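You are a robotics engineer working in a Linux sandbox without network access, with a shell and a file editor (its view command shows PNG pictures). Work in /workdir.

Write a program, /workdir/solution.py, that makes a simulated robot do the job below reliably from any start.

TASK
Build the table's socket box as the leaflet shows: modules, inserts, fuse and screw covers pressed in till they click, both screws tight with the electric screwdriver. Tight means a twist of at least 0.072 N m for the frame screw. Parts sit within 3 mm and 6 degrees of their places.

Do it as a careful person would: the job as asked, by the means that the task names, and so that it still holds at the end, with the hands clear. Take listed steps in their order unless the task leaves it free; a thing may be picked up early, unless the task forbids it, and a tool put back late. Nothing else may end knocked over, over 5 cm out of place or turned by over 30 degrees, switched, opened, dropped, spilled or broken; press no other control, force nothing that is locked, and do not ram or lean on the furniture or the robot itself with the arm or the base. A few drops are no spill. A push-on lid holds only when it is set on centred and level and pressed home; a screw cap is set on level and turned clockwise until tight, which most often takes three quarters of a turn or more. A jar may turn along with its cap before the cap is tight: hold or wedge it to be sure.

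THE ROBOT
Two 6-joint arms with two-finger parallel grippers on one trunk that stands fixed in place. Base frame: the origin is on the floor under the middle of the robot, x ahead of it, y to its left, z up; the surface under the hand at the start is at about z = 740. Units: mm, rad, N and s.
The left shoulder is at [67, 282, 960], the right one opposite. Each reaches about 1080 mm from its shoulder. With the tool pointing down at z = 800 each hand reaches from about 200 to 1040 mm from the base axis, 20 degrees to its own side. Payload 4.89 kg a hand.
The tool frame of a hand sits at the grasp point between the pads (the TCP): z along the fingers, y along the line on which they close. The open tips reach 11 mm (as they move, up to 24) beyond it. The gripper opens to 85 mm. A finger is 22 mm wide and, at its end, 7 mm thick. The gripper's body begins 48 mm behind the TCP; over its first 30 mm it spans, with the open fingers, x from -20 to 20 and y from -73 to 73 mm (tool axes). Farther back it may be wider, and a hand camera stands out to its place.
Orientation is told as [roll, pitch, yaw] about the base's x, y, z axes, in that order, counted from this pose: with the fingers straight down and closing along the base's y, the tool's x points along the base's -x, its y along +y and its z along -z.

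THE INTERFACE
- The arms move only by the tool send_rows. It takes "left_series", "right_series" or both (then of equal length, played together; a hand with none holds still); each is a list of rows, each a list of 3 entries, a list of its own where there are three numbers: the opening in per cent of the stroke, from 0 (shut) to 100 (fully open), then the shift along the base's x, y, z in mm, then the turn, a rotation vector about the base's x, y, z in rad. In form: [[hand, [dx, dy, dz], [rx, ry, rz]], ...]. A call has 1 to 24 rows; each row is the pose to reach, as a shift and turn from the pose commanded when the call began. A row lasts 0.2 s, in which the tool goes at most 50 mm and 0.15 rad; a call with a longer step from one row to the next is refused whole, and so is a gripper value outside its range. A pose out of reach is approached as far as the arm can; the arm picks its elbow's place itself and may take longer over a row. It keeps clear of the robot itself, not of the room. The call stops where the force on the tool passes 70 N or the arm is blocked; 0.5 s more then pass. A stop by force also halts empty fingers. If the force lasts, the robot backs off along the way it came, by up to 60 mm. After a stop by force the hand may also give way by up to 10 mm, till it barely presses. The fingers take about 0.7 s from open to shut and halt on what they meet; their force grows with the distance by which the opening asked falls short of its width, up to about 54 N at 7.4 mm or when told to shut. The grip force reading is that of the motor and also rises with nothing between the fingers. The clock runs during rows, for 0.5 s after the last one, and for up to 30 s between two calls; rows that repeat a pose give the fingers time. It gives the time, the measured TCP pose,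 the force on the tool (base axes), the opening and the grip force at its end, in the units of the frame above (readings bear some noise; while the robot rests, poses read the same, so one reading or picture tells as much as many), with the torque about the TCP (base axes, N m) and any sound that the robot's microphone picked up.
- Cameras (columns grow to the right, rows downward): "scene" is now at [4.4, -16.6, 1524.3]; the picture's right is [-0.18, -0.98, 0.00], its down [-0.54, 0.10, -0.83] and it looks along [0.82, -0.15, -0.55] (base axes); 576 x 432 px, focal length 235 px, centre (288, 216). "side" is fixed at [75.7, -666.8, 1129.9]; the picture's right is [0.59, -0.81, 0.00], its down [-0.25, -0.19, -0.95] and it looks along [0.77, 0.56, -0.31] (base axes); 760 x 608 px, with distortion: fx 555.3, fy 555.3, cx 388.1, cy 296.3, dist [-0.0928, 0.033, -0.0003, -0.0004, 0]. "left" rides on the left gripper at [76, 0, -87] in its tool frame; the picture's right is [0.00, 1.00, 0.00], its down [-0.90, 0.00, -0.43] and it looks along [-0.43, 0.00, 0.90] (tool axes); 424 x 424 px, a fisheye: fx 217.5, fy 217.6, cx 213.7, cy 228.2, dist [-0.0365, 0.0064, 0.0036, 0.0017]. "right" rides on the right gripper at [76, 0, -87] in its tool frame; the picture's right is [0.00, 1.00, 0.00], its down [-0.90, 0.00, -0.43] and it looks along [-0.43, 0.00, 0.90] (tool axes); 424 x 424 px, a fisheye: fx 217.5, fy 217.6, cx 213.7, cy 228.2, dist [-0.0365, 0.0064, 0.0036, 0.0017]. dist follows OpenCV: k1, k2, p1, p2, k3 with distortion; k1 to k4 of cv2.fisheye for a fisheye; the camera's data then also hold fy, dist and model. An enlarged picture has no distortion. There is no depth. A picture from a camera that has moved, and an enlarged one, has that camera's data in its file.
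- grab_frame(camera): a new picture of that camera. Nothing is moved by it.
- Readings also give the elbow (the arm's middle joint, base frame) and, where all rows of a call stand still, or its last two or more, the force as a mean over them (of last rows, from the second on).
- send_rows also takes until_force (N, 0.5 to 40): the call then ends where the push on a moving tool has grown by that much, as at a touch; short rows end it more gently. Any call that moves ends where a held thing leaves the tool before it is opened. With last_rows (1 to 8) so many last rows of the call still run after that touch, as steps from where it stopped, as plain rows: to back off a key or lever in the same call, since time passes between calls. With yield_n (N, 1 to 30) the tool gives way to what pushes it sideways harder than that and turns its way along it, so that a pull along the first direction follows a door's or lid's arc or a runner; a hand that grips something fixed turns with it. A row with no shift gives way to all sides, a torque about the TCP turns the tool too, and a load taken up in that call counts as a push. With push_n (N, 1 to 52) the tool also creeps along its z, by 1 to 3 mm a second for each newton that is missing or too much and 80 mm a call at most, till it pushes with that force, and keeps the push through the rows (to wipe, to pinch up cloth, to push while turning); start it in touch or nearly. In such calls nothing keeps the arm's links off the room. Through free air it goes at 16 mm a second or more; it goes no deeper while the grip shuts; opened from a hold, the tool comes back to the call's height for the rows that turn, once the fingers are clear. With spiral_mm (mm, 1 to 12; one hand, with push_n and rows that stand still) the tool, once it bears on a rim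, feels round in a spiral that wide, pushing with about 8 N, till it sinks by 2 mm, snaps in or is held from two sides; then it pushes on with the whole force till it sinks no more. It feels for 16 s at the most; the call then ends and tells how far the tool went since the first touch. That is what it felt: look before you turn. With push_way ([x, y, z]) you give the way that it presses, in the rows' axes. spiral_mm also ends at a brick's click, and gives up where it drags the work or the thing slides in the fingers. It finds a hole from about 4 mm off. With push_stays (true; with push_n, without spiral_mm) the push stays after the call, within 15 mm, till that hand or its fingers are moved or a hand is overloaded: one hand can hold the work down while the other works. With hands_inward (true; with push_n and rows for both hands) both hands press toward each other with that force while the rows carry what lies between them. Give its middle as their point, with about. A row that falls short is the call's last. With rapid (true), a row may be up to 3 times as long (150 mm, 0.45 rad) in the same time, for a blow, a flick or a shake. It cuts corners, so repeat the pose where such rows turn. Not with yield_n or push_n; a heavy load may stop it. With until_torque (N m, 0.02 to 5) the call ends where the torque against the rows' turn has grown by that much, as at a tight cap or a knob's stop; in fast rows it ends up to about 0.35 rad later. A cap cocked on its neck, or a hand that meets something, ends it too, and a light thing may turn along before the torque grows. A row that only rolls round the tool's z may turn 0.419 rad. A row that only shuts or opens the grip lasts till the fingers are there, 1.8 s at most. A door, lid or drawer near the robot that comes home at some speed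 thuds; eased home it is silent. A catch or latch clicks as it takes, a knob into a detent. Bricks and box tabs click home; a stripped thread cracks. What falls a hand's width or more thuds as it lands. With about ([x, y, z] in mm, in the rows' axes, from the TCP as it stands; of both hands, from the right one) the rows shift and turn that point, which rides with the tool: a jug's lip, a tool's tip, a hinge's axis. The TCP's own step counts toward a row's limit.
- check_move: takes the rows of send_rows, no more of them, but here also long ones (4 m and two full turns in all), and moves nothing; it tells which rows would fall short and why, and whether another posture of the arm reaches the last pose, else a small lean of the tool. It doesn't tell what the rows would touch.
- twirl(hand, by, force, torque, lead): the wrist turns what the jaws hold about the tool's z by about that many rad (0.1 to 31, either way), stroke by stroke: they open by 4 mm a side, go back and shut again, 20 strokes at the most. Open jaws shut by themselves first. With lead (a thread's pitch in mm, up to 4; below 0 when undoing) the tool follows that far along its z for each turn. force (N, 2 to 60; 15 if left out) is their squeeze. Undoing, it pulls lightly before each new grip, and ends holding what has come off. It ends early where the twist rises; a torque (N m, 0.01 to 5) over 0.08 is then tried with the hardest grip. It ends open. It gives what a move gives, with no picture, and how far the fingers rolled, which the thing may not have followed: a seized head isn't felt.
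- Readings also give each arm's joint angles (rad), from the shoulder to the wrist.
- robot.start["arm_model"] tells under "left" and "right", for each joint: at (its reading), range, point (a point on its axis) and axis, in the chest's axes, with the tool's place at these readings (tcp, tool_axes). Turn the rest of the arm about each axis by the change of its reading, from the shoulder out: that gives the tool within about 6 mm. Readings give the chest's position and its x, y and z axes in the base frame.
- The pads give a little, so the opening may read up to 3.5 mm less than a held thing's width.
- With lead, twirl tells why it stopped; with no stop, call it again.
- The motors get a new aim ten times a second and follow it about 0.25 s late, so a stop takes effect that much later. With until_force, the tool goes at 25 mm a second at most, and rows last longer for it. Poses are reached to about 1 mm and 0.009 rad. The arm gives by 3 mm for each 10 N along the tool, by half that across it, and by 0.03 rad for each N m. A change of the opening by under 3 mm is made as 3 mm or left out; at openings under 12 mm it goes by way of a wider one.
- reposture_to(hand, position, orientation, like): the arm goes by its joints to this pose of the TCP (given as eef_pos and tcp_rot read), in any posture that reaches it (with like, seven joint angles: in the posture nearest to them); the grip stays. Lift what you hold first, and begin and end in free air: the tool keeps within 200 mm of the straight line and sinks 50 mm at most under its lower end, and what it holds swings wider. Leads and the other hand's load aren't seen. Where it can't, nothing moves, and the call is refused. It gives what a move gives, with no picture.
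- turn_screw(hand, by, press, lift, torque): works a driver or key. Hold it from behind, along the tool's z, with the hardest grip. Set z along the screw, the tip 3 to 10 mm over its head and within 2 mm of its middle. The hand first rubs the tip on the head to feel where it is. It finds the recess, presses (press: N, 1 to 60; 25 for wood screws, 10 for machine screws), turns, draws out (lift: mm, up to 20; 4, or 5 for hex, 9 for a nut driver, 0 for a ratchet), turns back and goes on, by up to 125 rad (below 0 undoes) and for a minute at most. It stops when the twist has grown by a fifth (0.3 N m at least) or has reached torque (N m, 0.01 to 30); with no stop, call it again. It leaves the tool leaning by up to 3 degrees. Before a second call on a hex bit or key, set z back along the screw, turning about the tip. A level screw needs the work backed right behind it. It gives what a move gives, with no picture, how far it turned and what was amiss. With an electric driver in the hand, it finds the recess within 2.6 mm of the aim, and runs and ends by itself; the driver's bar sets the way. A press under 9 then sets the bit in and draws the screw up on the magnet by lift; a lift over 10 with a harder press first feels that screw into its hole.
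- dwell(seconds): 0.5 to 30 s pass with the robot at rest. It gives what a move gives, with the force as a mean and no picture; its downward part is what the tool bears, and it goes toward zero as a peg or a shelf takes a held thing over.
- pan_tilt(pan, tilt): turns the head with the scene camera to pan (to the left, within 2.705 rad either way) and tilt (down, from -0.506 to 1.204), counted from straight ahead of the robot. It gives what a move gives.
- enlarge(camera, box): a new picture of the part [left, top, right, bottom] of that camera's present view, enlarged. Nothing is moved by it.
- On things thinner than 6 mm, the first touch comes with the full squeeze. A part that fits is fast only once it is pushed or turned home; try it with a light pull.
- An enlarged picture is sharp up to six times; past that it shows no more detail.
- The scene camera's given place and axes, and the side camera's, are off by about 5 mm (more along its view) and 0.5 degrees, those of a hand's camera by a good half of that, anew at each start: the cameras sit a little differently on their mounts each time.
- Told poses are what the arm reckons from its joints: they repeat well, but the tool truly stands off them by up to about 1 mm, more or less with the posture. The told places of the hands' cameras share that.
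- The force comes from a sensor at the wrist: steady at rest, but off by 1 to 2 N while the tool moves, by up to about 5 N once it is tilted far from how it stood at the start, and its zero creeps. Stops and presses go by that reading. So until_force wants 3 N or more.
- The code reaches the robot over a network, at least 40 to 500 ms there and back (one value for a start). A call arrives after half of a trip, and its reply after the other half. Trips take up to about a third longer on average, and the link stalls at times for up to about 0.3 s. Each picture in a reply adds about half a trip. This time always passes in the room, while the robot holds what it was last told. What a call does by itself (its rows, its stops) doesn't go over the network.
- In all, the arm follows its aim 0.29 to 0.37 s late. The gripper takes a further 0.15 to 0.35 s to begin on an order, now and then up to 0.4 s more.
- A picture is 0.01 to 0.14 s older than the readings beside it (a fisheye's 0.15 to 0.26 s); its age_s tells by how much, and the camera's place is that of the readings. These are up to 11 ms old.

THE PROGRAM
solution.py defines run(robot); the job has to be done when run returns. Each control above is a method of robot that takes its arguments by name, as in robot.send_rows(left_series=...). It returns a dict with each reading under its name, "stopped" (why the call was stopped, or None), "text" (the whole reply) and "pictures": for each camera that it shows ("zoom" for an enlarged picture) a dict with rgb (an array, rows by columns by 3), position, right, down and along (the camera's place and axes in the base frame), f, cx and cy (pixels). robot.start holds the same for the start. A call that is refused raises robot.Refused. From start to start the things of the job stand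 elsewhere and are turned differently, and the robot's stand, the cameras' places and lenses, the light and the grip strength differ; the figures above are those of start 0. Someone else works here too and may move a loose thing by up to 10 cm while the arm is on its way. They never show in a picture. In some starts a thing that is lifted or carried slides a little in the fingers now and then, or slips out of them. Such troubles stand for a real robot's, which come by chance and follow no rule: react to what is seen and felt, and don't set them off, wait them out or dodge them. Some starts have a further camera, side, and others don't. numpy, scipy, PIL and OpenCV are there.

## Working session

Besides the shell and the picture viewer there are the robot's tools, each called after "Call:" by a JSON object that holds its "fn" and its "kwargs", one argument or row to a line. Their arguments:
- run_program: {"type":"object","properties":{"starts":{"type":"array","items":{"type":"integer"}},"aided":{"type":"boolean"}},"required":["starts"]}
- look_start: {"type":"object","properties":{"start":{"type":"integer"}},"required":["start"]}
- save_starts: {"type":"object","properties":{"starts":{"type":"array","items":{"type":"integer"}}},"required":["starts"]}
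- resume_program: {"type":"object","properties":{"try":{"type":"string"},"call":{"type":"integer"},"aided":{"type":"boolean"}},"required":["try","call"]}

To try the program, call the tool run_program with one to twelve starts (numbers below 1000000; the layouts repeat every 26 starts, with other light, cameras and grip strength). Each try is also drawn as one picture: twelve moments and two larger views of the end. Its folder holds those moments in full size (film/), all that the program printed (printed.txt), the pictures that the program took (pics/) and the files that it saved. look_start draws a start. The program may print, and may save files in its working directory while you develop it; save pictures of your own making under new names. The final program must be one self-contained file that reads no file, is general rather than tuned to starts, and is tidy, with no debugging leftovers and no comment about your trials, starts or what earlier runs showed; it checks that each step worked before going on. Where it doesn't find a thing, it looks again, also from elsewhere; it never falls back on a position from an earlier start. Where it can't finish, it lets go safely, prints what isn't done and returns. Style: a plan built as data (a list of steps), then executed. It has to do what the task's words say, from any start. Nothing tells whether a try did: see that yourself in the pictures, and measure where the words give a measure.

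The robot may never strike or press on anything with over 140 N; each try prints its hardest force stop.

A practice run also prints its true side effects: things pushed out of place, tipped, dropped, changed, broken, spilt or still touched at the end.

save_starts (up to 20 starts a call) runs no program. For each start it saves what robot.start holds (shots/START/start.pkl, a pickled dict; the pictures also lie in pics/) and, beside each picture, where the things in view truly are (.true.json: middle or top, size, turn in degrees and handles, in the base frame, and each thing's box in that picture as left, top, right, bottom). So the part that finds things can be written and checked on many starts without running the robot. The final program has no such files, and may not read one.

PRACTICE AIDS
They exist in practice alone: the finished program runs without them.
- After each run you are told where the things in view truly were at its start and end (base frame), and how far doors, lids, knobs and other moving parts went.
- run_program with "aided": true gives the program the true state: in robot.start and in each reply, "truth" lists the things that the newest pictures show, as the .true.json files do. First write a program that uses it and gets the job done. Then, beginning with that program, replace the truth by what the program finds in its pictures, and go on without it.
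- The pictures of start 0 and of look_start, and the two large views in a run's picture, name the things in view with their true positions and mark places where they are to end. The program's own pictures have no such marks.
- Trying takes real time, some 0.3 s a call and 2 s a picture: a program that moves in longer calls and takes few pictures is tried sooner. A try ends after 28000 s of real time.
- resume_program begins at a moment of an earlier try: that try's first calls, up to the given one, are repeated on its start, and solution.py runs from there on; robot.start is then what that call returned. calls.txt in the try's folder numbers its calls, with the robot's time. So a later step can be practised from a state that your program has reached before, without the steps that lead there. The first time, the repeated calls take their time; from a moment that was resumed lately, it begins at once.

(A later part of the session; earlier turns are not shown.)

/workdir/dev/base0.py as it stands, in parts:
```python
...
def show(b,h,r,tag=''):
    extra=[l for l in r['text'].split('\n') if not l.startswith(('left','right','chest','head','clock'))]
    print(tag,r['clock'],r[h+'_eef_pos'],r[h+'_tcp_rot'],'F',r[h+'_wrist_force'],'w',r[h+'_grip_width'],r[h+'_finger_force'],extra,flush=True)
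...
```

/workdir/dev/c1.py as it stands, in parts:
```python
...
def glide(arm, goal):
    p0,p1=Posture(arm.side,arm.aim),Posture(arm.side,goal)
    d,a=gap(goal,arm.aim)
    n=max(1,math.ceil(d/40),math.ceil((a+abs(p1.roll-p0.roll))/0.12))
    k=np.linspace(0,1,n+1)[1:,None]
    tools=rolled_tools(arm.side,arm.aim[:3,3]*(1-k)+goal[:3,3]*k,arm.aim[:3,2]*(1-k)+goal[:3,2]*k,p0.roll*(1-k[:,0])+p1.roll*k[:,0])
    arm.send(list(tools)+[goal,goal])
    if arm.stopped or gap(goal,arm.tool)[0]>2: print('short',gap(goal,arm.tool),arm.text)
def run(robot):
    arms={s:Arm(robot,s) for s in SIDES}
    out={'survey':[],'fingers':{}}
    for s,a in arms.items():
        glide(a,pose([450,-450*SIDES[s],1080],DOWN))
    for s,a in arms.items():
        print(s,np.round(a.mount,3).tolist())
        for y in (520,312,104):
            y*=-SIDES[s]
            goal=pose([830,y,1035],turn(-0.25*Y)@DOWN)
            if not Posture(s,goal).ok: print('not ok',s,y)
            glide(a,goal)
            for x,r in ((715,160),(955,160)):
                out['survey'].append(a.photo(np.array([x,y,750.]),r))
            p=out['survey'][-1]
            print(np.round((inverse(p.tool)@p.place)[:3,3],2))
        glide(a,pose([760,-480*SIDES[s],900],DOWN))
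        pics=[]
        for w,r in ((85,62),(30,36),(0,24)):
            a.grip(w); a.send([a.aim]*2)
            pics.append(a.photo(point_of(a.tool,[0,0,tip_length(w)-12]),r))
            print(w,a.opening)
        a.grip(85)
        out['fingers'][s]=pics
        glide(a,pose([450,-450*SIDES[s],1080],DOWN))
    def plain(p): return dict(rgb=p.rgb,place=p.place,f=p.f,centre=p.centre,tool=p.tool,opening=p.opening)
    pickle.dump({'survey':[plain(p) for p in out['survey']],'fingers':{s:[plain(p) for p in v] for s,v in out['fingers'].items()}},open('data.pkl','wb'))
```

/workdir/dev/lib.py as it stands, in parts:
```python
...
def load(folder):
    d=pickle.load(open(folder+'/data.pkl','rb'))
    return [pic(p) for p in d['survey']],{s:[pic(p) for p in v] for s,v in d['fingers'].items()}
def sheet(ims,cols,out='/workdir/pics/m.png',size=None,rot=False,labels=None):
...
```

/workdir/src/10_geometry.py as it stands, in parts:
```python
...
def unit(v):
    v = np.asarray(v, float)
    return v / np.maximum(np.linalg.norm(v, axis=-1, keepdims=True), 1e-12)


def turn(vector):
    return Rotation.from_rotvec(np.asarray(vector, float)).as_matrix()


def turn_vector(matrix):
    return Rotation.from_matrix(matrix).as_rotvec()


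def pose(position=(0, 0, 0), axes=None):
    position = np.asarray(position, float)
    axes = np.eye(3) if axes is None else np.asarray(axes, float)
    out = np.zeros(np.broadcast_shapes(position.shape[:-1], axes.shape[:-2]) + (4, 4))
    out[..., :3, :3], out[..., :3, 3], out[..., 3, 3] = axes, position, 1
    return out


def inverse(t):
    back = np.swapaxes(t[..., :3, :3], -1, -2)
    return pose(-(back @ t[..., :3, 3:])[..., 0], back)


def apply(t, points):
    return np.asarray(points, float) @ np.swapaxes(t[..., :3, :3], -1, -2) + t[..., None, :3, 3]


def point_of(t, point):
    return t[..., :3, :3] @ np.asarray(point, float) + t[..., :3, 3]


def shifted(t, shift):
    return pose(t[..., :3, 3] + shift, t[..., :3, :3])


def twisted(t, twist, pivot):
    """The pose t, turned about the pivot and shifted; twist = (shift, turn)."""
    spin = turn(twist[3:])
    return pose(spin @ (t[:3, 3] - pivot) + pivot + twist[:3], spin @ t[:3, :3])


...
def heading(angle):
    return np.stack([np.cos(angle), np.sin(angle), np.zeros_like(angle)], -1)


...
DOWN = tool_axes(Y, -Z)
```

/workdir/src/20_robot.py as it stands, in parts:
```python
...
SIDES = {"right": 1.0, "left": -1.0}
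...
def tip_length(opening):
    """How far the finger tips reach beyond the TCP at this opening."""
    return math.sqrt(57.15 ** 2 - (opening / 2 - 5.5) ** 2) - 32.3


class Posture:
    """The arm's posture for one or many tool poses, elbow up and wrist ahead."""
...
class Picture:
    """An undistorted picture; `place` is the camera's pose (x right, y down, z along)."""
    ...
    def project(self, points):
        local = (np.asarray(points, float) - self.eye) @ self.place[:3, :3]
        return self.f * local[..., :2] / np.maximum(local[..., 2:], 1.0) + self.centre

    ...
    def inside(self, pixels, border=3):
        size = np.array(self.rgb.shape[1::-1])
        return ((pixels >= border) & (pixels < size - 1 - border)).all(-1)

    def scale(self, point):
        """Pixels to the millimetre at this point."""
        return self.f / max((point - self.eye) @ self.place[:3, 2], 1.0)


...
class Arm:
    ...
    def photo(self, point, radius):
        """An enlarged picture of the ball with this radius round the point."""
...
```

View /workdir/pics/m.png

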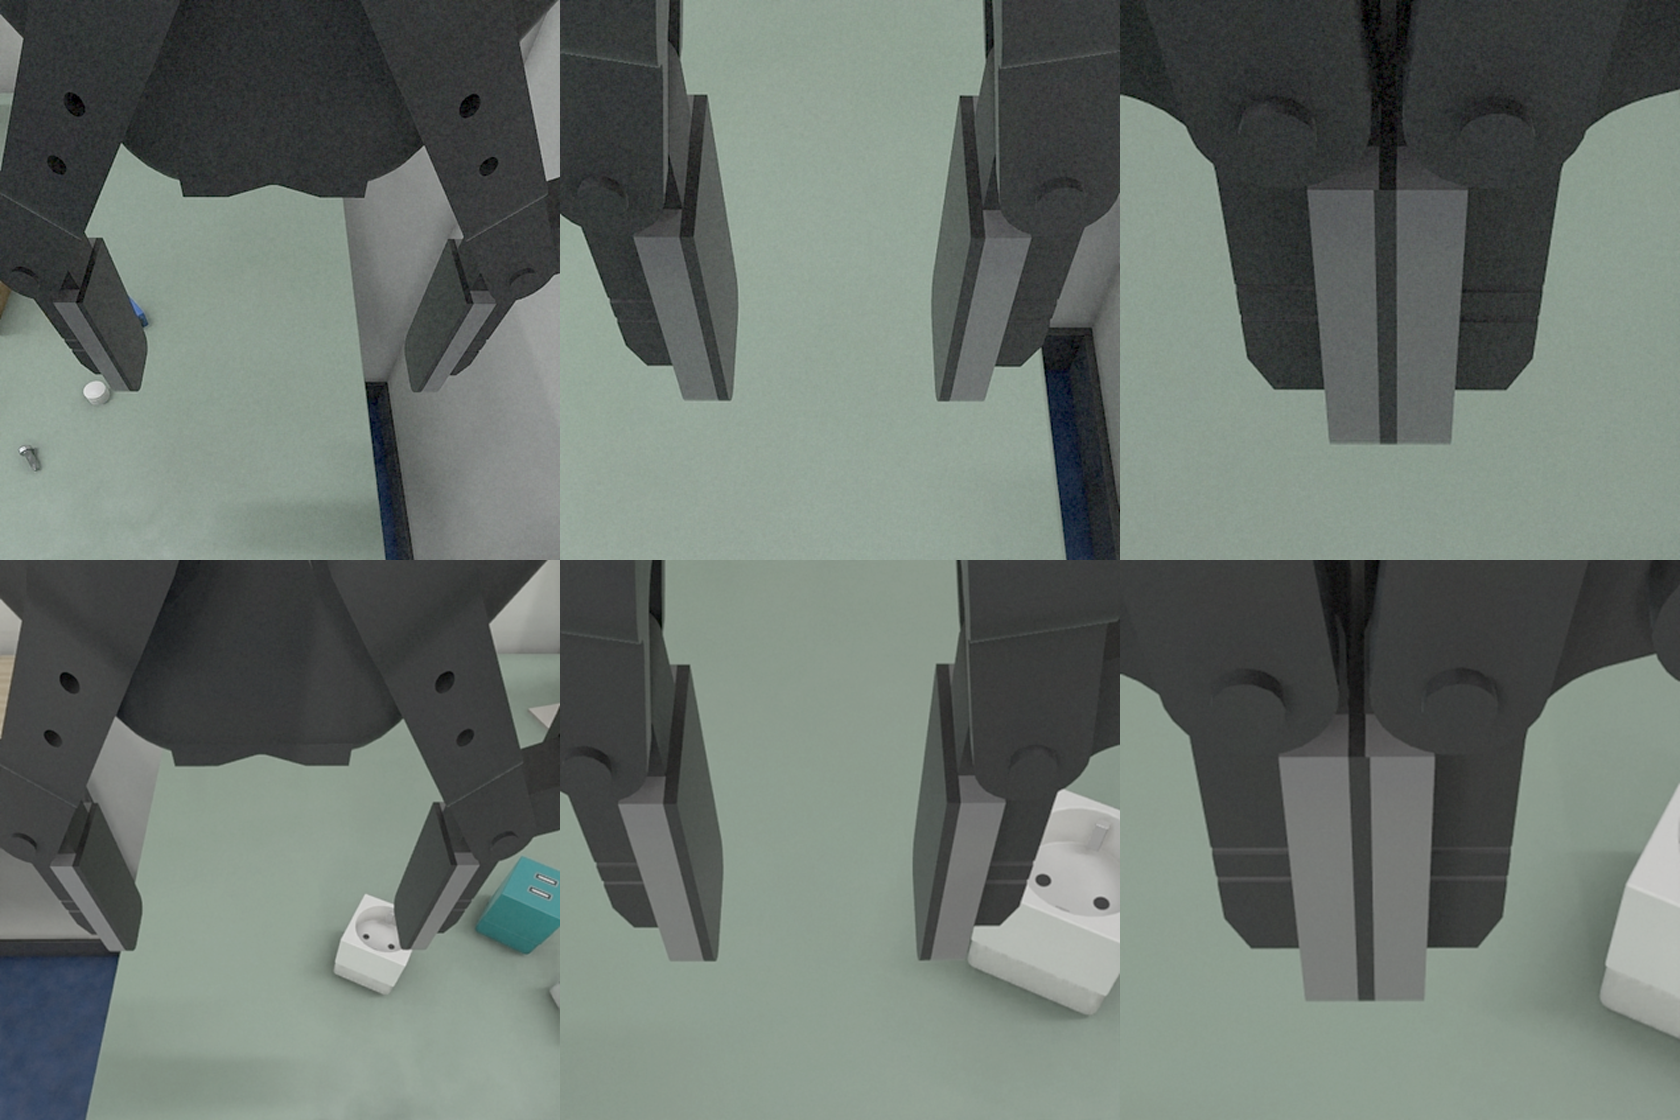

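```bash
cd /workdir; cat > src/30_shapes.py <<'E'


# ----------------------------------------------------------------------------
# Shapes: the edges, colours and bulk of things, in their own frames
# ----------------------------------------------------------------------------

class Boxes:
    """Solid boxes, which block the view and the way."""

    def __init__(self, poses=(), halves=()):
        self.poses, self.halves = np.reshape(poses, (-1, 4, 4)), np.reshape(halves, (-1, 3))

    @staticmethod
    def between(low, high, axes=None):
        box = Boxes(pose(np.add(low, high) / 2), np.abs(np.subtract(high, low)) / 2)
        return box.moved(pose(axes=axes))

    def __add__(self, other):
        return Boxes(np.concatenate([self.poses, other.poses]), np.concatenate([self.halves, other.halves]))

    def moved(self, t):
        return Boxes(t @ self.poses, self.halves)

    def grown(self, by):
        return Boxes(self.poses, np.maximum(self.halves + by, 0.01))

    def corners(self):
        signs = np.array(list(itertools.product((-1, 1), repeat=3)))
        return apply(self.poses, self.halves[:, None] * signs)

    def near(self, points, distance):
        """Those boxes that may come within this distance of the points."""
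        points, corners = np.reshape(points, (-1, 3)), self.corners()
        keep = ((corners.min(1) < points.max(0) + distance) & (corners.max(1) > points.min(0) - distance)).all(1)
        return Boxes(self.poses[keep], self.halves[keep])

    def distance(self, points):
        """From each point to the nearest box; below zero inside one."""
        least = np.full(points.shape[:-1], np.inf)
        for box, half in zip(self.poses, self.halves):
            beyond = np.abs((points - box[:3, 3]) @ box[:3, :3]) - half
            outside = np.sqrt((np.maximum(beyond, 0) ** 2).sum(-1))
            least = np.minimum(least, outside + np.minimum(beyond.max(-1), 0))
        return least

    def hide(self, points, eye):
        """Which of the points are hidden from the eye."""
        if not len(self.poses) or not len(points):
            return np.zeros(len(points), bool)
        back = inverse(self.poses)
        start = apply(back, points)
        rays = point_of(back, eye)[:, None] - start
        rays = np.where(np.abs(rays) < 1e-9, 1e-9, rays)
        middle, spread = -start / rays, self.halves[:, None] / np.abs(rays)
        enter, leave = (middle - spread).max(-1), (middle + spread).min(-1)
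        return ((enter < leave) & (leave > 0) & (enter < 1)).any(0)


def rectangle(half_x, half_y, x=0.0, y=0.0):
    return np.array([(-half_x, -half_y), (half_x, -half_y), (half_x, half_y), (-half_x, half_y)]) + (x, y)


def circle(radius, x=0.0, y=0.0):
    """A polygon whose sides touch the circle at their middles."""
    corners = heading(np.arange(24) * math.tau / 24)[:, :2]
    return corners * radius / math.cos(math.pi / 24) + (x, y)


def within(outline, point, margin):
    return cv2.pointPolygonTest(np.float32(outline), (float(point[0]), float(point[1])), True) > margin


class Shape:
    """A thing as the camera and the fingers meet it.

    edges: rows of the centre of the rounding (3), the direction (3), the normals of the two
    faces (3 each), the rounding's radius, and how clear the edge is when both faces show.
    spots: rows of a point on the surface (3) and its normal (3); colours: what each looks like.
    """

    def __init__(self, spacing):
        self.spacing = spacing
        self.edges, self.spots, self.colours = np.zeros((0, 14)), np.zeros((0, 6)), np.zeros(0, "U12")
        self.boxes = Boxes()

    def edge(self, a, b, first, second, rounding=0.0, crease=None, inset=0.0):
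        a, b, first, second = (np.asarray(v, float) for v in (a, b, first, second))
        length, way = np.linalg.norm(b - a) - 2 * inset, unit(b - a)
        count = max(1, round(length / self.spacing))
        start = a + inset * way - rounding * (first + second) / (1 + first @ second)
        crease = 1 / (1 + 3 * rounding ** 2) if crease is None else crease
        rows = [[*(start + way * length * (k + 0.5) / count), *way, *first, *second, rounding, crease]
                for k in range(count)]
        self.edges = np.vstack([self.edges, rows])
        return self

    def spot(self, point, normal, colour):
        self.spots = np.vstack([self.spots, [*point, *normal]])
        self.colours = np.append(self.colours, colour)
        return self

    @staticmethod
    def sides(outline, z):
        corners = np.column_stack([outline, np.full(len(outline), z)])
        return [(a, b, unit(np.cross(b - a, Z))) for a, b in zip(corners, np.roll(corners, -1, 0))]

    def rim(self, outline, z, up=1, outward=1, rounding=0.0):
        """The edge round a level face, or (outward -1) round a hole or (0) a print on it."""
        for a, b, normal in self.sides(outline, z):
            self.edge(a, b, up * Z, outward * normal if outward else up * Z, rounding,
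                      inset=0 if len(outline) > 20 else rounding + 0.3)
        return self

    def face(self, outline, z, colour, up=1, margin=1.0):
        low, high = outline.min(0) + 1.5 * margin, outline.max(0) - 1.5 * margin
        counts = np.maximum(((high - low) / (2 * self.spacing)).round().astype(int) + 1, 2)
        for point in itertools.product(*map(np.linspace, low, high, counts)):
            if within(outline, point, margin / 2):
                self.spot((*point, z), up * Z, colour)
        return self

    def walls(self, outline, low, high, colour, rounding=0.0):
        sides = self.sides(outline, 0)
        for (a, b, normal), (_, _, following) in zip(sides, sides[1:] + sides[:1]):
            if np.cross(normal, following)[2] > 0:
                self.edge(b + low * Z, b + high * Z, normal, following, rounding, inset=rounding + 0.3)
            count = max(1, round(np.linalg.norm(b - a) / (4 * self.spacing)))
            for k, level in itertools.product(range(count if colour else 0), (0.3, 0.7)):
                self.spot(a + (b - a) * (k + 0.5) / count + (low + level * (high - low)) * Z, normal, colour)
        return self

    def prism(self, outline, low, high, colour, rounding=0.0):
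        self.rim(outline, high, 1, 1, rounding).rim(outline, low, -1, 1, rounding)
        self.face(outline, high, colour).face(outline, low, colour, -1)
        return self.walls(outline, low, high, colour, rounding)

    def solid(self, low, high, axes=None):
        self.boxes += Boxes.between(low, high, axes)
        return self

    def block(self, half_x, half_y, low, high, colour, rounding=0.0):
        self.prism(rectangle(half_x, half_y), low, high, colour, rounding)
        return self.solid((-half_x, -half_y, low), (half_x, half_y, high))

    def rod(self, radius, low, high, colour):
        """The side of an upright cylinder."""
        for angle in np.arange(4) * math.pi / 2:
            first, second = heading(angle), heading(angle + math.pi / 2)
            corner = radius * (first + second)
            self.edge(corner + low * Z, corner + high * Z, first, second, radius, crease=0, inset=0.3)
            self.solid((-0.924 * radius, -0.383 * radius, low), (0.924 * radius, 0.383 * radius, high),
                       turn(angle / 2 * Z))
        levels = np.linspace(low, high, round((high - low) / (3 * self.spacing)) + 3)[1:-1]
        for normal, z in itertools.product(heading(np.arange(10) * math.tau / 10), levels):
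            self.spot(radius * normal + z * Z, normal, colour)
        return self

    def mark(self, outline, z, colour=None, hole=False):
        """A print on the top face, or a hole in it."""
        keep = [normal_z < 0.9 or abs(height - z) > 4 or not within(outline, (x, y), -1)
                for x, y, height, _, _, normal_z in self.spots]
        self.spots, self.colours = self.spots[keep], self.colours[keep]
        self.rim(outline, z, outward=-1 if hole else 0)
        return self.face(outline, z, colour) if colour else self

    def add(self, other, place):
        """Takes in another shape, which stands at this place."""
        for name in ("edges", "spots"):
            rows = getattr(other, name).copy()
            for first in range(0, min(12, rows.shape[1]), 3):
                rows[:, first:first + 3] = rows[:, first:first + 3] @ place[:3, :3].T
            rows[:, :3] += place[:3, 3]
            setattr(self, name, np.vstack([getattr(self, name), rows]))
        self.colours = np.concatenate([self.colours, other.colours])
        self.boxes += other.boxes.moved(place)
        return self
E
sed -i '1s/^/import itertools\n/' src/10_geometry.py
cat > src/35_parts.py <<'E'


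BAYS = 49.0 * (np.arange(6) - 2.5)
SCREW_X, POCKET_X, FUSE_X, SLOT_X = 155.5, 10.5, 11.0, 173.5


def housing_shape():
    end = np.array([(179, -28), (179, -10.4), (173.6, -10.4), (173.6, -15.4), (164.7, -15.4),
                    (164.7, 15.4), (173.6, 15.4), (173.6, 10.4), (179, 10.4), (179, 28)])
    outline = np.vstack([end, -end])
    shape = Shape(3.0).solid((-179, -28, -20), (179, 28, 20))
    for a, b, normal in shape.sides(outline, 20):
        shape.edge(a, b, Z, normal, inset=0.3)
    shape.walls(rectangle(179, 28), -20, 20, None).face(outline, 20, "aluminium")
    for x in BAYS:
        shape.mark(rectangle(22.9, 22.9, x), 20, "aluminium", hole=True)
    for x in (-SCREW_X, SCREW_X):
        shape.mark(circle(2.8, x), 20, hole=True)
    return shape


def frame_shape():
    shape = Shape(3.0).prism(rectangle(179, 28), -5.5, 5.5, "black", 0.6)
    window = rectangle(146.3, 23.3)
    shape.mark(window, 5.5, hole=True).rim(window, -5.5, -1, -1)
    for sign in (-1, 1):
        shape.mark(circle(3.2, sign * SCREW_X), 5.5, hole=True)
        shape.solid((-179, sign * 23.3, -5.5), (179, sign * 28, 5.5))
        shape.solid((sign * 146.3, -28, -5.5), (sign * 179, 28, 5.5))
        for x in np.linspace(-140, 140, 40):
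            shape.spot((x, sign * 25.6, 5.5), Z, "black")
    return shape


def module_shape(colour):
    shape = Shape(2.0).block(22.5, 22.5, -8, 22, colour)
    foot = rectangle(21.5, 21.5)
    shape.rim(foot, -22, -1, 1, 2.0).face(foot, -22, colour, -1).walls(foot, -22, -8, colour, 2.0)
    return shape.solid((-21.5, -21.5, -22), (21.5, 21.5, -8))


def switch_shape():
    shape = module_shape("charcoal").mark(rectangle(7, 13, -10.5), 25, "red")
    return shape.mark(circle(6.4, FUSE_X), 22, "hole", hole=True).solid((-17.5, -13, 22), (-3.5, 13, 25))


def mains_shape():
    return module_shape("white").mark(circle(19.5), 22, "white", hole=True)


def charger_shape():
    shape = module_shape("teal")
    for y in (-7.7, 7.7):
        shape.mark(rectangle(8, 3, 0, y), 22, "print")
    return shape


def carrier_shape(colour):
    shape = module_shape(colour)
    for x in (-POCKET_X, POCKET_X):
        shape.mark(rectangle(7.9, 8.9, x), 22, "hole", hole=True)
    return shape


def tee_shape(colour):
    half = np.array([(-8.5, -15), (-0.5, -15), (-0.5, -10), (8.5, -10)])
    shape = Shape(1.2).prism(np.vstack([half, half[::-1] * (1, -1)]), -13, 13, colour, 0.8)
    return shape.solid((-8.5, -15, -13), (-0.5, 15, 13)).solid((-0.5, -10, -13), (8.5, 10, 13))


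def insert_shape(colour):
    return Shape(1.2).block(7.5, 8.5, -13, 13, colour, 0.8)


def fuse_shape():
    shape = Shape(1.2).rod(6, -10, 14, "orange").rim(circle(6), 14, rounding=0.5).face(circle(6), 14, "orange")
    return shape.rim(circle(4.5), -12, -1).rod(2.2, -14, -12, "steel").solid((-4, -4, -12), (4, 4, -10))


def screw_shape():
    shape = Shape(0.8).rod(4.5, 6, 10, "steel").rod(2.5, -10, 6, "steel")
    return shape.rim(circle(4.5), 10, rounding=0.5).rim(circle(4.5), 6, -1).rim(circle(2.5), -10, -1, 1, 0.5)


def cover_shape():
    shape = Shape(0.8).rod(7, -5, 2.5, "white").rim(circle(7), 2.5, rounding=0.5).rim(circle(7), -5, -1)
    return shape.face(circle(6), 4, "white").solid((-3, -3, 2.5), (3, 3, 5))


@lru_cache(None)
def finger_shape(opening):
    """The two finger pads in the tool frame."""
    shape, tip = Shape(1.0), tip_length(opening)
    P = FINGER
    for sign in (-1, 1):
        inner, strip, outer = (sign * (opening / 2 + y) for y in (P[0], P[1], P[2]))
        x, root, end = P[3], tip - P[4], tip - P[5]
        shape.edge((x, inner, root), (x, inner, end - 4), X, -sign * Y)
        shape.edge((-P[7], inner, root), (-P[7], inner, end - 4), -X, -sign * Y)
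        shape.edge((x, strip, root), (x, strip, end - 4), X, X)
        shape.edge((x, outer, root), (x, outer, end - 4), X, X)
        shape.edge((x, strip, root), (x, outer, root), X, X, inset=0.5)
        shape.edge((x, inner, end), (x, outer, end), X, Z, P[6], inset=0.5)
        shape.solid((-x, inner, root), (x, outer, end - 3))
    return shape


FINGER = [0, 1.0, 7.5, 11, 37.5, 0, 3.0, 11]
E
cat > src/40_vision.py <<'E'


# ----------------------------------------------------------------------------
# Vision: laying shapes over pictures
# ----------------------------------------------------------------------------

def sample(image, pixels):
    """The image's values at these pixels, which have the form (rows, columns, 2)."""
    return cv2.remap(image, np.float32(pixels), None, cv2.INTER_LINEAR, borderMode=cv2.BORDER_REPLICATE)


def hand_boxes(opening):
    """The gripper as boxes in the tool frame, for what it hides."""
    half, tip, boxes = opening / 2, tip_length(opening), Boxes.between((-38, -42, -130), (32, 42, -62))
    boxes += Boxes.between((-20, -30, -70), (20, 30, -48))
    for sign in (-1, 1):
        boxes += Boxes.between((-11, sign * (half + 0.3), tip - 38), (11, sign * (half + 7.5), tip - 1))
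        boxes += Boxes.between((-8, sign * (half + 7), tip - 38), (8, sign * (half + 13.5), tip - 4))
        boxes += Boxes.between((-19, sign * (half - 1), tip - 56), (19, sign * (half + 30), tip - 38))
        boxes += Boxes.between((-19, sign * (half * 0.4 + 2), -70), (19, sign * (half + 40), tip - 56))
    return boxes


class View:
    """A picture together with what stands in the way in it."""

    def __init__(self, picture, others=Boxes()):
        self.picture = picture
        self.blockers = (others + hand_boxes(picture.opening).moved(picture.tool)).grown(0.5)

    def _shown(self, shape, place, local, normals):
        """Which of these surface points of the placed shape are in sight."""
        points, eye = apply(place, local), self.picture.eye
        shown = self.picture.inside(self.picture.project(points))
        blockers = self.blockers.near(np.vstack([points[shown], eye]), 0)
        shown[shown] = ~(shape.boxes.grown(-0.2).hide((local + 0.4 * normals)[shown], point_of(inverse(place), eye))
                         | blockers.hide(points[shown], eye))
        return shown

    def outline(self, shape, place):
        """The shape's visible edges: their points, their normals in the picture, their weights."""
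        centres, ways, first, second, radius, clear = np.split(shape.edges, (3, 6, 9, 12, 13), 1)
        sight = unit(point_of(inverse(place), self.picture.eye) - centres)
        a, b = (first * sight).sum(1, keepdims=True), (second * sight).sum(1, keepdims=True)
        crease = (a > 0) & (b > 0)
        normals = unit(np.where(crease, first + second, first * abs(b) + second * abs(a)))
        weights = np.where(crease, clear * (np.minimum(a, b) > 0.12), 1.0 * ((a > 0) | (b > 0)))[:, 0]
        keep = (weights > 0.05) & (np.abs((ways * sight).sum(1)) < 0.95)
        local = centres + radius * normals
        keep[keep] = self._shown(shape, place, local[keep], (normals * (1 + radius.clip(0, 2)))[keep])
        points = apply(place, local[keep])
        along = unit(self.picture.project(points + ways[keep] @ place[:3, :3].T) - self.picture.project(points))
        return points, along[:, ::-1] * (1, -1), weights[keep]

    def spots(self, shape, place):
        """The shape's visible spots of colour."""
        local, normals = shape.spots[:, :3], shape.spots[:, 3:]
        keep = (unit(point_of(inverse(place), self.picture.eye) - local) * normals).sum(1) > 0.3
        keep[keep] = self._shown(shape, place, local[keep], normals[keep])
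        return apply(place, local[keep]), shape.colours[keep]

    def edge_offsets(self, pixels, across, reach):
        """How far along `across` the nearest good edge lies from each pixel, and how clear it is."""
        if "smooth" not in self.picture.cache:
            self.picture.cache["smooth"] = cv2.GaussianBlur(np.float32(self.picture.rgb), (0, 0), 0.7)
        offsets = np.arange(-math.ceil(reach) - 2, math.ceil(reach) + 2.1, 0.5)
        lines = pixels[:, None] + offsets[:, None] * across[:, None]
        along = (across[:, ::-1] * (1, -1))[:, None]
        profile = sum(sample(self.picture.cache["smooth"], lines + k * along) for k in (-2, 0, 2)) / 3
        slope = np.linalg.norm(profile[:, 4:] - profile[:, :-4], axis=2)
        contrast = slope / (profile[:, 2:-2].mean(2) + 40)
        offsets = offsets[2:-2]
        peak = np.zeros(slope.shape, bool)
        peak[:, 1:-1] = (slope[:, 1:-1] >= slope[:, :-2]) & (slope[:, 1:-1] > slope[:, 2:])
        clarity = peak * contrast ** 2 / (contrast ** 2 + 0.09 ** 2)
        best = (clarity * contrast ** 0.3 * np.exp(-(offsets / reach) ** 2))[:, 1:-1].argmax(1) + 1
        rows = np.arange(len(pixels))
        before, top, after = (slope[rows, best + k] for k in (-1, 0, 1))
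        fraction = np.clip(0.5 * (after - before) / np.maximum(2 * top - before - after, 1e-6), -1, 1)
        return offsets[best] + 0.5 * fraction, clarity[rows, best]


def firmness(axis, slide, spin, lift, lean):
    """Weights for a thing that lies against a plane: it may slide and spin in it, but hardly leave it."""
    normal = np.outer(axis, axis)
    weights = np.zeros((6, 6))
    weights[:3, :3] = normal / lift ** 2 + (np.eye(3) - normal) / slide ** 2
    weights[3:, 3:] = normal / spin ** 2 + (np.eye(3) - normal) / lean ** 2
    return weights


def fit(sights, guess, prior, reaches=(6, 4, 3, 2, 2), expected=None):
    """Moves a shape from the guess till its edges lie on those of the pictures.

    sights: pairs of a view and the shape that it shows. Gives the pose and the share of the
    edges that were found.
    """
    place, support, pivot = guess, 0.0, None
    expected = guess if expected is None else expected
    for reach in reaches:
        outlines = [(view, *view.outline(shape, place)) for view, shape in sights]
        outlines = [outline for outline in outlines if len(outline[1]) > 5]
        if not outlines:
            return guess, 0.0
        if pivot is None:
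            pivot = point_of(inverse(place), np.vstack([outline[1] for outline in outlines]).mean(0))
        middle, rows = point_of(place, pivot), []
        for view, points, across, weights in outlines:
            picture = view.picture
            pixels = picture.project(points)
            offsets, clarity = view.edge_offsets(pixels, across, reach)
            slopes = np.stack([((picture.project(points + 0.01 * e) - pixels) * across).sum(1) / 0.01
                               for e in (X, Y, Z)], 1)
            noise = math.hypot(0.4, 0.05 * picture.scale(middle))
            rows.append(np.column_stack([slopes, np.cross(points - middle, slopes), offsets]) / noise)
            rows[-1] = np.column_stack([rows[-1], weights, clarity])
        rows = np.vstack(rows)
        jacobian, offsets, weights, clarity = rows[:, :6], rows[:, 6], rows[:, 7], rows[:, 8]
        astray = np.concatenate([point_of(expected, pivot) - middle,
                                 turn_vector(expected[:3, :3] @ place[:3, :3].T)])
        twist = np.zeros(6)
        for width in (2.0 * reach, 1.2 * reach, 0.7 * reach, 0.7 * reach):
            trust = weights * clarity / (1 + ((offsets - jacobian @ twist) / width) ** 2) ** 2
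            weighted = jacobian.T * trust * min(1, 60 / weights.sum())
            twist = np.linalg.solve(weighted @ jacobian + prior, weighted @ offsets + prior @ astray)
        place = twisted(place, twist, middle)
        support = np.average(clarity / (1 + ((offsets - jacobian @ twist) / 3) ** 4), weights=weights)
        fit.last = (offsets - jacobian @ twist, weights * clarity)
    return place, support
E
python3 - <<'E'
s=open('/workdir/dev/c1.py').read()
a=s.index("        print(s,np.round(a.mount"); b=s.index("        glide(a,pose([760")
s=s[:a]+'''        ys=[-SIDES[s]*y for y in (520,312,104)]
        for x,tilt,px,order in ((770,0.0,715,ys),(900,0.25,955,ys[::-1])):
            for y in order:
                goal=pose([x,y,1035],turn(-tilt*Y)@DOWN)
                if not Posture(s,goal).ok: print('not ok',s,y)
                glide(a,goal)
                out['survey'].append(a.photo(np.array([px,y,750.]),165))
'''+s[b:]
s=s.replace("            print(w,a.opening)\n","").replace("(30,36),(0,24)","(0,24)").replace("[760,-480*SIDES[s],900]","[770,-480*SIDES[s],1000]")
open('/workdir/dev/c1.py','w').write(s)
E
cat src/10_geometry.py src/20_robot.py dev/c1.py > solution.py; python3 -c "import solution"
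cat >> dev/lib.py <<'E'
def draw(view,shape,place,im=None,k=2,col=(255,255,0),gamma=1):
    if im is None: im=cv2.resize((255*(view.picture.rgb/255.)**gamma).astype('u1'),None,fx=k,fy=k,interpolation=cv2.INTER_CUBIC)
    pts,ac,w=view.outline(shape,place)
    for p,ww in zip(view.picture.project(pts),w):
        cv2.circle(im,tuple(np.round(((p+.5)*k-.5)*8).astype(int)),6,col if ww>0.5 else (0,255,255),-1,cv2.LINE_AA,3)
    return im
E
cat > dev/t6.py <<'E'
exec(open('/workdir/dev/lib.py').read())
starts=[0,1,2,3,4,8,10,14,17]
D=[(s,side,load(f'runs/012_start{s}')[1][side]) for s in starts for side in SIDES]
def calibrate(pics,guess=None,reaches=(30,20,12,8,5,3,2,2)):
    views=[]
    for p in pics:
        q=Picture(p.rgb,inverse(pics[0].tool)@pics[0].place,p.f,p.centre,pose(),p.opening)
        v=View(q); v.blockers=Boxes(); views.append(v)
    prior=firmness(Z,3,0.005,3,0.005)
    sights=[(v,finger_shape(w)) for v,w in zip(views,(85,30,0)) if w!=30]
    place,sup=fit(sights,pose() if guess is None else guess,prior,reaches,expected=pose())
    return place,sup,sights
ims=[]
for s,side,pics in D:
    place,sup,sights=calibrate(pics)
    print(s,side,place[:3,3],turn_vector(place[:3,:3])*1000,round(sup,2))
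    if (s,side) in((3,'right'),(10,'left')): ims+=[draw(v,sh,place,gamma=0.6) for v,sh in sights]
sheet(ims,2,rot=True,size=750)
E
python3 dev/t6.py
```

```text
0 right [-1.64  0.42  5.19] [  3.37  -0.74 -21.27] 0.39
0 left [ 2.49  0.03 -4.5 ] [-1.97 -0.77  1.41] 0.47
1 right [ 2.46 -0.1  -1.15] [ 2.51 -0.72 -4.27] 0.49
1 left [ 0.97 -0.46 -3.22] [-7.16  0.3  23.72] 0.34
2 right [ 0.88 -1.48  1.1 ] [-2.41 -0.63 17.57] 0.31
2 left [ 1.66 -0.02 -2.12] [-1.69 -0.05 -4.51] 0.42
3 right [-0.3   0.93  0.13] [-0.96  0.67 -0.28] 0.5
3 left [-0.66 -1.34 -2.44] [-5.39 -1.28 17.69] 0.32
4 right [ 0.   -0.06 -2.48] [-2.07 -1.25 -0.98] 0.53
4 left [-2.64  1.92  1.27] [  2.46  -0.85 -17.5 ] 0.28
8 right [ 2.25 -0.08 -4.12] [-1.6  -0.58  8.14] 0.45
8 left [-3.35  0.07 -2.6 ] [-1.25 -0.15 -8.74] 0.41
10 right [ 0.38 -1.54 -0.19] [-1.1  -0.58 -5.19] 0.38
10 left [-1.89  1.24  2.62] [  1.98  -0.71 -21.09] 0.36
14 right [ 1.88  0.55 -7.3 ] [ 4.01 -0.24 -7.94] 0.42
14 left [0.85 0.12 0.11] [-1.38  1.24 -9.83] 0.4
17 right [-0.29 -0.32 -0.07] [-4.56  0.   16.55] 0.31
17 left [ 2.05  2.46 -0.78] [ 0.99 -0.59 -7.35] 0.43
```

View /workdir/pics/m.png

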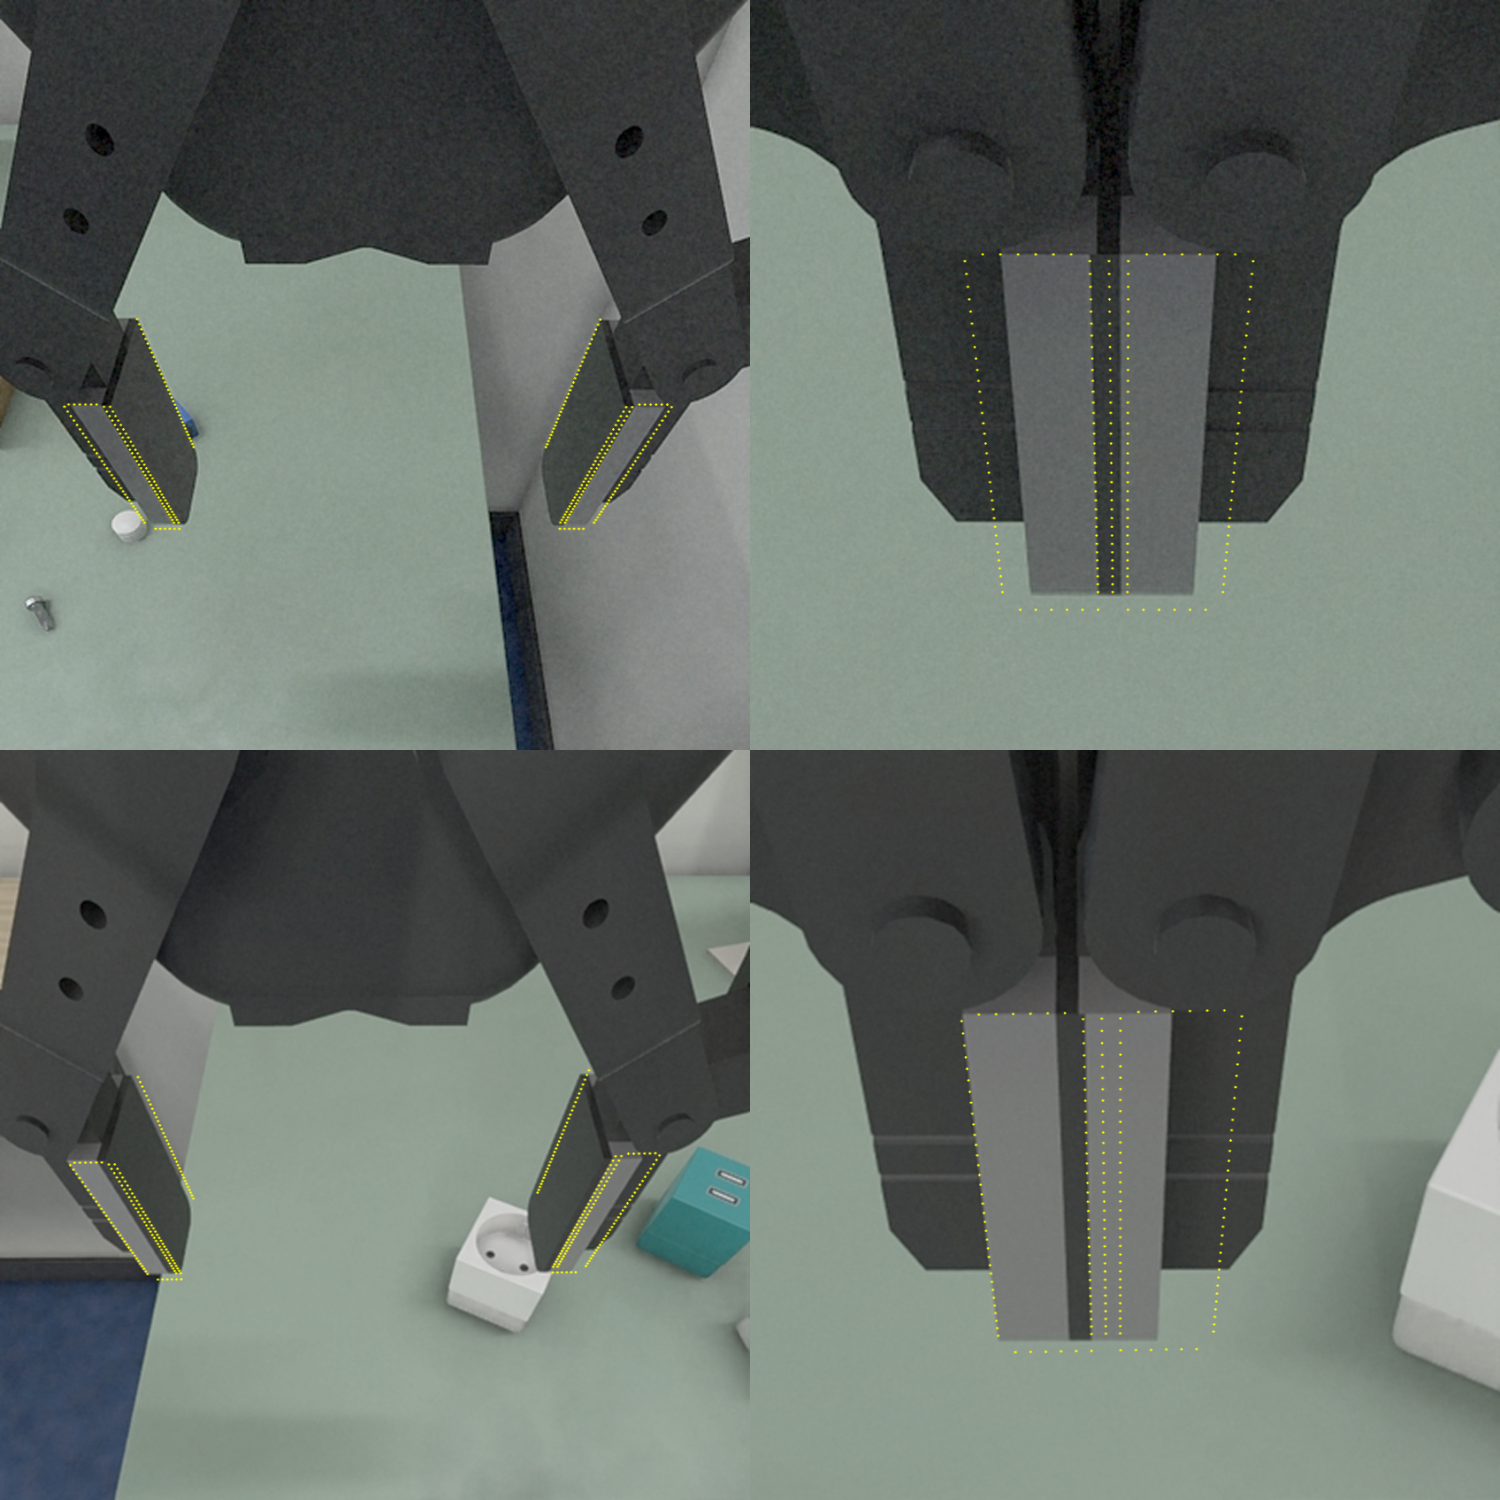

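```bash
cd /workdir; cat >> src/40_vision.py <<'E'


def edge_maps(picture, spread):
    """For eight directions, how clear an edge runs within `spread` pixels of each pixel."""
    if ("edges", spread) not in picture.cache:
        smooth = cv2.GaussianBlur(np.float32(picture.rgb), (0, 0), 0.8)
        slopes = np.stack([cv2.Sobel(smooth, -1, *order) / 4 for order in ((1, 0), (0, 1))], -1)
        energy = (slopes ** 2).sum(-1)
        main = np.take_along_axis(slopes, energy.argmax(2)[..., None, None], 2)[:, :, 0]
        contrast = energy.sum(2) / (smooth.mean(2) + 40) ** 2
        angle, maps = np.arctan2(main[..., 1], main[..., 0]), []
        for k in range(8):
            clarity = contrast / (contrast + 0.14 ** 2) * np.cos(angle - np.float32(k * math.pi / 8)) ** 6
            clarity = cv2.dilate(clarity, np.ones((spread // 2 * 2 + 1,) * 2))
            maps.append(cv2.GaussianBlur(clarity, (0, 0), 0.3 + 0.35 * spread))
        picture.cache["edges", spread] = np.stack(maps)
    return picture.cache["edges", spread]


def look_up(maps, layers, pixels):
    columns, rows = np.moveaxis(np.rint(pixels).astype(int), -1, 0)
    return maps[layers, rows.clip(0, maps.shape[1] - 1), columns.clip(0, maps.shape[2] - 1)]


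def search(sights, places, shifts, step):
    """Tries every one of the places with every shift, and gives the pose that matches best."""
    best, most = places[0], -1.0
    for place in places:
        edges, colours = [np.zeros((len(shifts), 0))], [np.zeros((len(shifts), 0))]
        for view, shape in sights:
            picture = view.picture
            points, across, weights = view.outline(shape, place)
            if len(points) > 5:
                few = np.flatnonzero(weights > 0.5)[::len(points) // 150 + 1]
                layers = np.rint(np.arctan2(across[few, 1], across[few, 0]) * 8 / math.pi).astype(int) % 8
                spread = min((1, 2, 4, 8), key=lambda n: abs(n - step * picture.scale(points.mean(0))))
                pixels = picture.project(points[few] + shifts[:, None])
                edges.append(look_up(edge_maps(picture, spread), layers, pixels))
            points, names = view.spots(shape, place)
            for name in set(names) & set(COLOURS):
                pixels = picture.project(points[names == name][::len(points) // 80 + 1] + shifts[:, None])
                colours.append(look_up(colour_map(picture, name)[None], 0, pixels))
        scores = sum(found.sum(1) / (found.shape[1] + 2) for found in map(np.hstack, (edges, colours)))
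        if scores.max() > most:
            best, most = shifted(place, shifts[scores.argmax()]), scores.max()
    return best


def grid(axes, reach, step):
    """Shifts along these axes, up to `reach` either way."""
    steps = np.linspace(-reach, reach, 2 * math.ceil(reach / step) + 1)
    return np.array(list(itertools.product(steps, repeat=len(axes)))) @ np.array(axes)


COLOURS = {}
E
cat > dev/t6.py <<'E'
exec(open('/workdir/dev/lib.py').read())
starts=[0,1,2,3,4,8,10,14,17]
D=[(s,side,load(f'runs/012_start{s}')[1][side]) for s in starts for side in SIDES]
FINGER[:]=[0,0.65,5.5,11,37.5,0,5.0,11]
def views_of(pics):
    views=[]
    for p in pics:
        q=Picture(p.rgb,inverse(pics[0].tool)@pics[0].place,p.f,p.centre,pose(),p.opening)
        v=View(q); v.blockers=Boxes(); views.append(v)
    return views
def sights_of(views): return [(v,finger_shape(w)) for v,w in zip(views,(85,30,0)) if w!=30]
prior=firmness(Z,3,0.005,3,0.005)
V=[views_of(p) for _,_,p in D]
t=time.time()
G=[search(sights_of(v),[pose()],grid([X,Y,Z],7,0.7),0.7) for v in V]
print(time.time()-t)
def allfit(reaches):
    R=[]
    for i,v in enumerate(V):
        G[i],sup=fit(sights_of(v),G[i],prior,reaches,expected=pose()); R.append((sup,*fit.last))
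    return R
def cost(P):
    FINGER[:]=P; finger_shape.cache_clear()
    c=0
    for v,g in zip(V,G):
        fit(sights_of(v),g,prior,(3,),expected=pose()); r,w=fit.last
        c+=np.average(np.log1p((r/0.7)**2),weights=w)
    return c/len(V)
allfit((6,4,3))
P=np.array(FINGER,float); c=cost(P)
for d in (0.3,0.15,0.07,0.03):
    for rep in range(2):
        for k in (0,1,2,4,6,7):
            for sg in (1,-1):
                Q=P.copy(); Q[k]+=sg*d; q=cost(Q)
                if q<c: P,c=Q,q; break
        cost(P); allfit((3,)); c=cost(P)
    print(d,P,c)
R=allfit((3,2))
ims=[]
for (s,side,_),g,r,v in zip(D,G,R,V):
    print(s,side,g[:3,3],turn_vector(g[:3,:3])*1000,round(r[0],2),np.sqrt(np.average(np.minimum(r[1]**2,4),weights=r[2])).round(2))
    if (s,side) in((3,'right'),): ims+=[draw(w,sh,g,gamma=0.6) for w,sh in sights_of(v)]
print(np.mean([g[:3,3] for g in G],0))
sheet(ims,2,rot=True,size=750)
E
time python3 dev/t6.py
```

```text
7.212928533554077
0.3 [-0.3   0.65  5.5  11.   37.2   0.    5.3  11.6 ] 1.2641524227784142
0.15 [-0.15  0.65  5.5  11.   37.05  0.    5.15 11.9 ] 1.098667216819643
0.07 [-0.08  0.58  5.5  11.   37.05  0.    5.22 12.04] 0.9482816182716388
0.03 [-0.05  0.58  5.5  11.   37.08  0.    5.28 12.1 ] 0.9318682646450989
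0 right [-0.61  2.12  3.63] [ 1.3  -2.32 -5.17] 0.75 0.99
0 left [ 3.33  0.08 -5.88] [-3.32 -2.13  2.96] 0.74 0.95
1 right [ 3.54 -0.13 -2.99] [ 3.32 -5.94 -5.69] 0.74 0.94
1 left [ 1.19 -1.74 -3.74] [-2.35  1.41  3.8 ] 0.73 0.91
2 right [ 1.19 -2.76  0.26] [ 2.08 -5.02 -4.99] 0.8 0.91
2 left [ 2.63  0.31 -3.66] [-2.76 -2.53  0.42] 0.78 0.92
3 right [ 0.69  0.93 -1.55] [-1.77 -5.2   1.02] 0.73 0.95
3 left [-0.33 -2.53 -3.18] [ 4.12 -4.14 -0.68] 0.74 1.0
4 right [ 0.89 -0.05 -3.98] [-2.58 -5.01 -1.37] 0.69 1.03
4 left [-1.39  3.58 -5.01] [-1.18 -1.68 -0.68] 0.74 1.01
8 right [ 3.22 -0.39 -5.71] [-1.7  -3.39  0.62] 0.78 0.92
8 left [-2.34  0.38 -4.21] [-1.84 -4.91 -2.11] 0.72 0.93
10 right [ 0.3  -2.   -0.53] [-3.82 -1.12 -2.62] 0.77 0.96
10 left [-0.8   2.94  1.07] [-1.25  0.01 -7.41] 0.73 0.95
14 right [ 2.9   0.84 -8.87] [ 4.49 -3.34 -0.26] 0.78 0.94
14 left [ 1.81  0.45 -1.38] [-1.89  1.78 -4.63] 0.72 0.91
17 right [-0.02 -1.55 -0.71] [ 3.56 -1.22 -1.92] 0.73 0.94
17 left [ 2.99  2.75 -2.42] [ 0.46 -5.63 -1.  ] 0.78 0.92
[ 1.07  0.18 -2.72]
real	0m13.795s
user	0m13.086s
sys	0m0.731s
```

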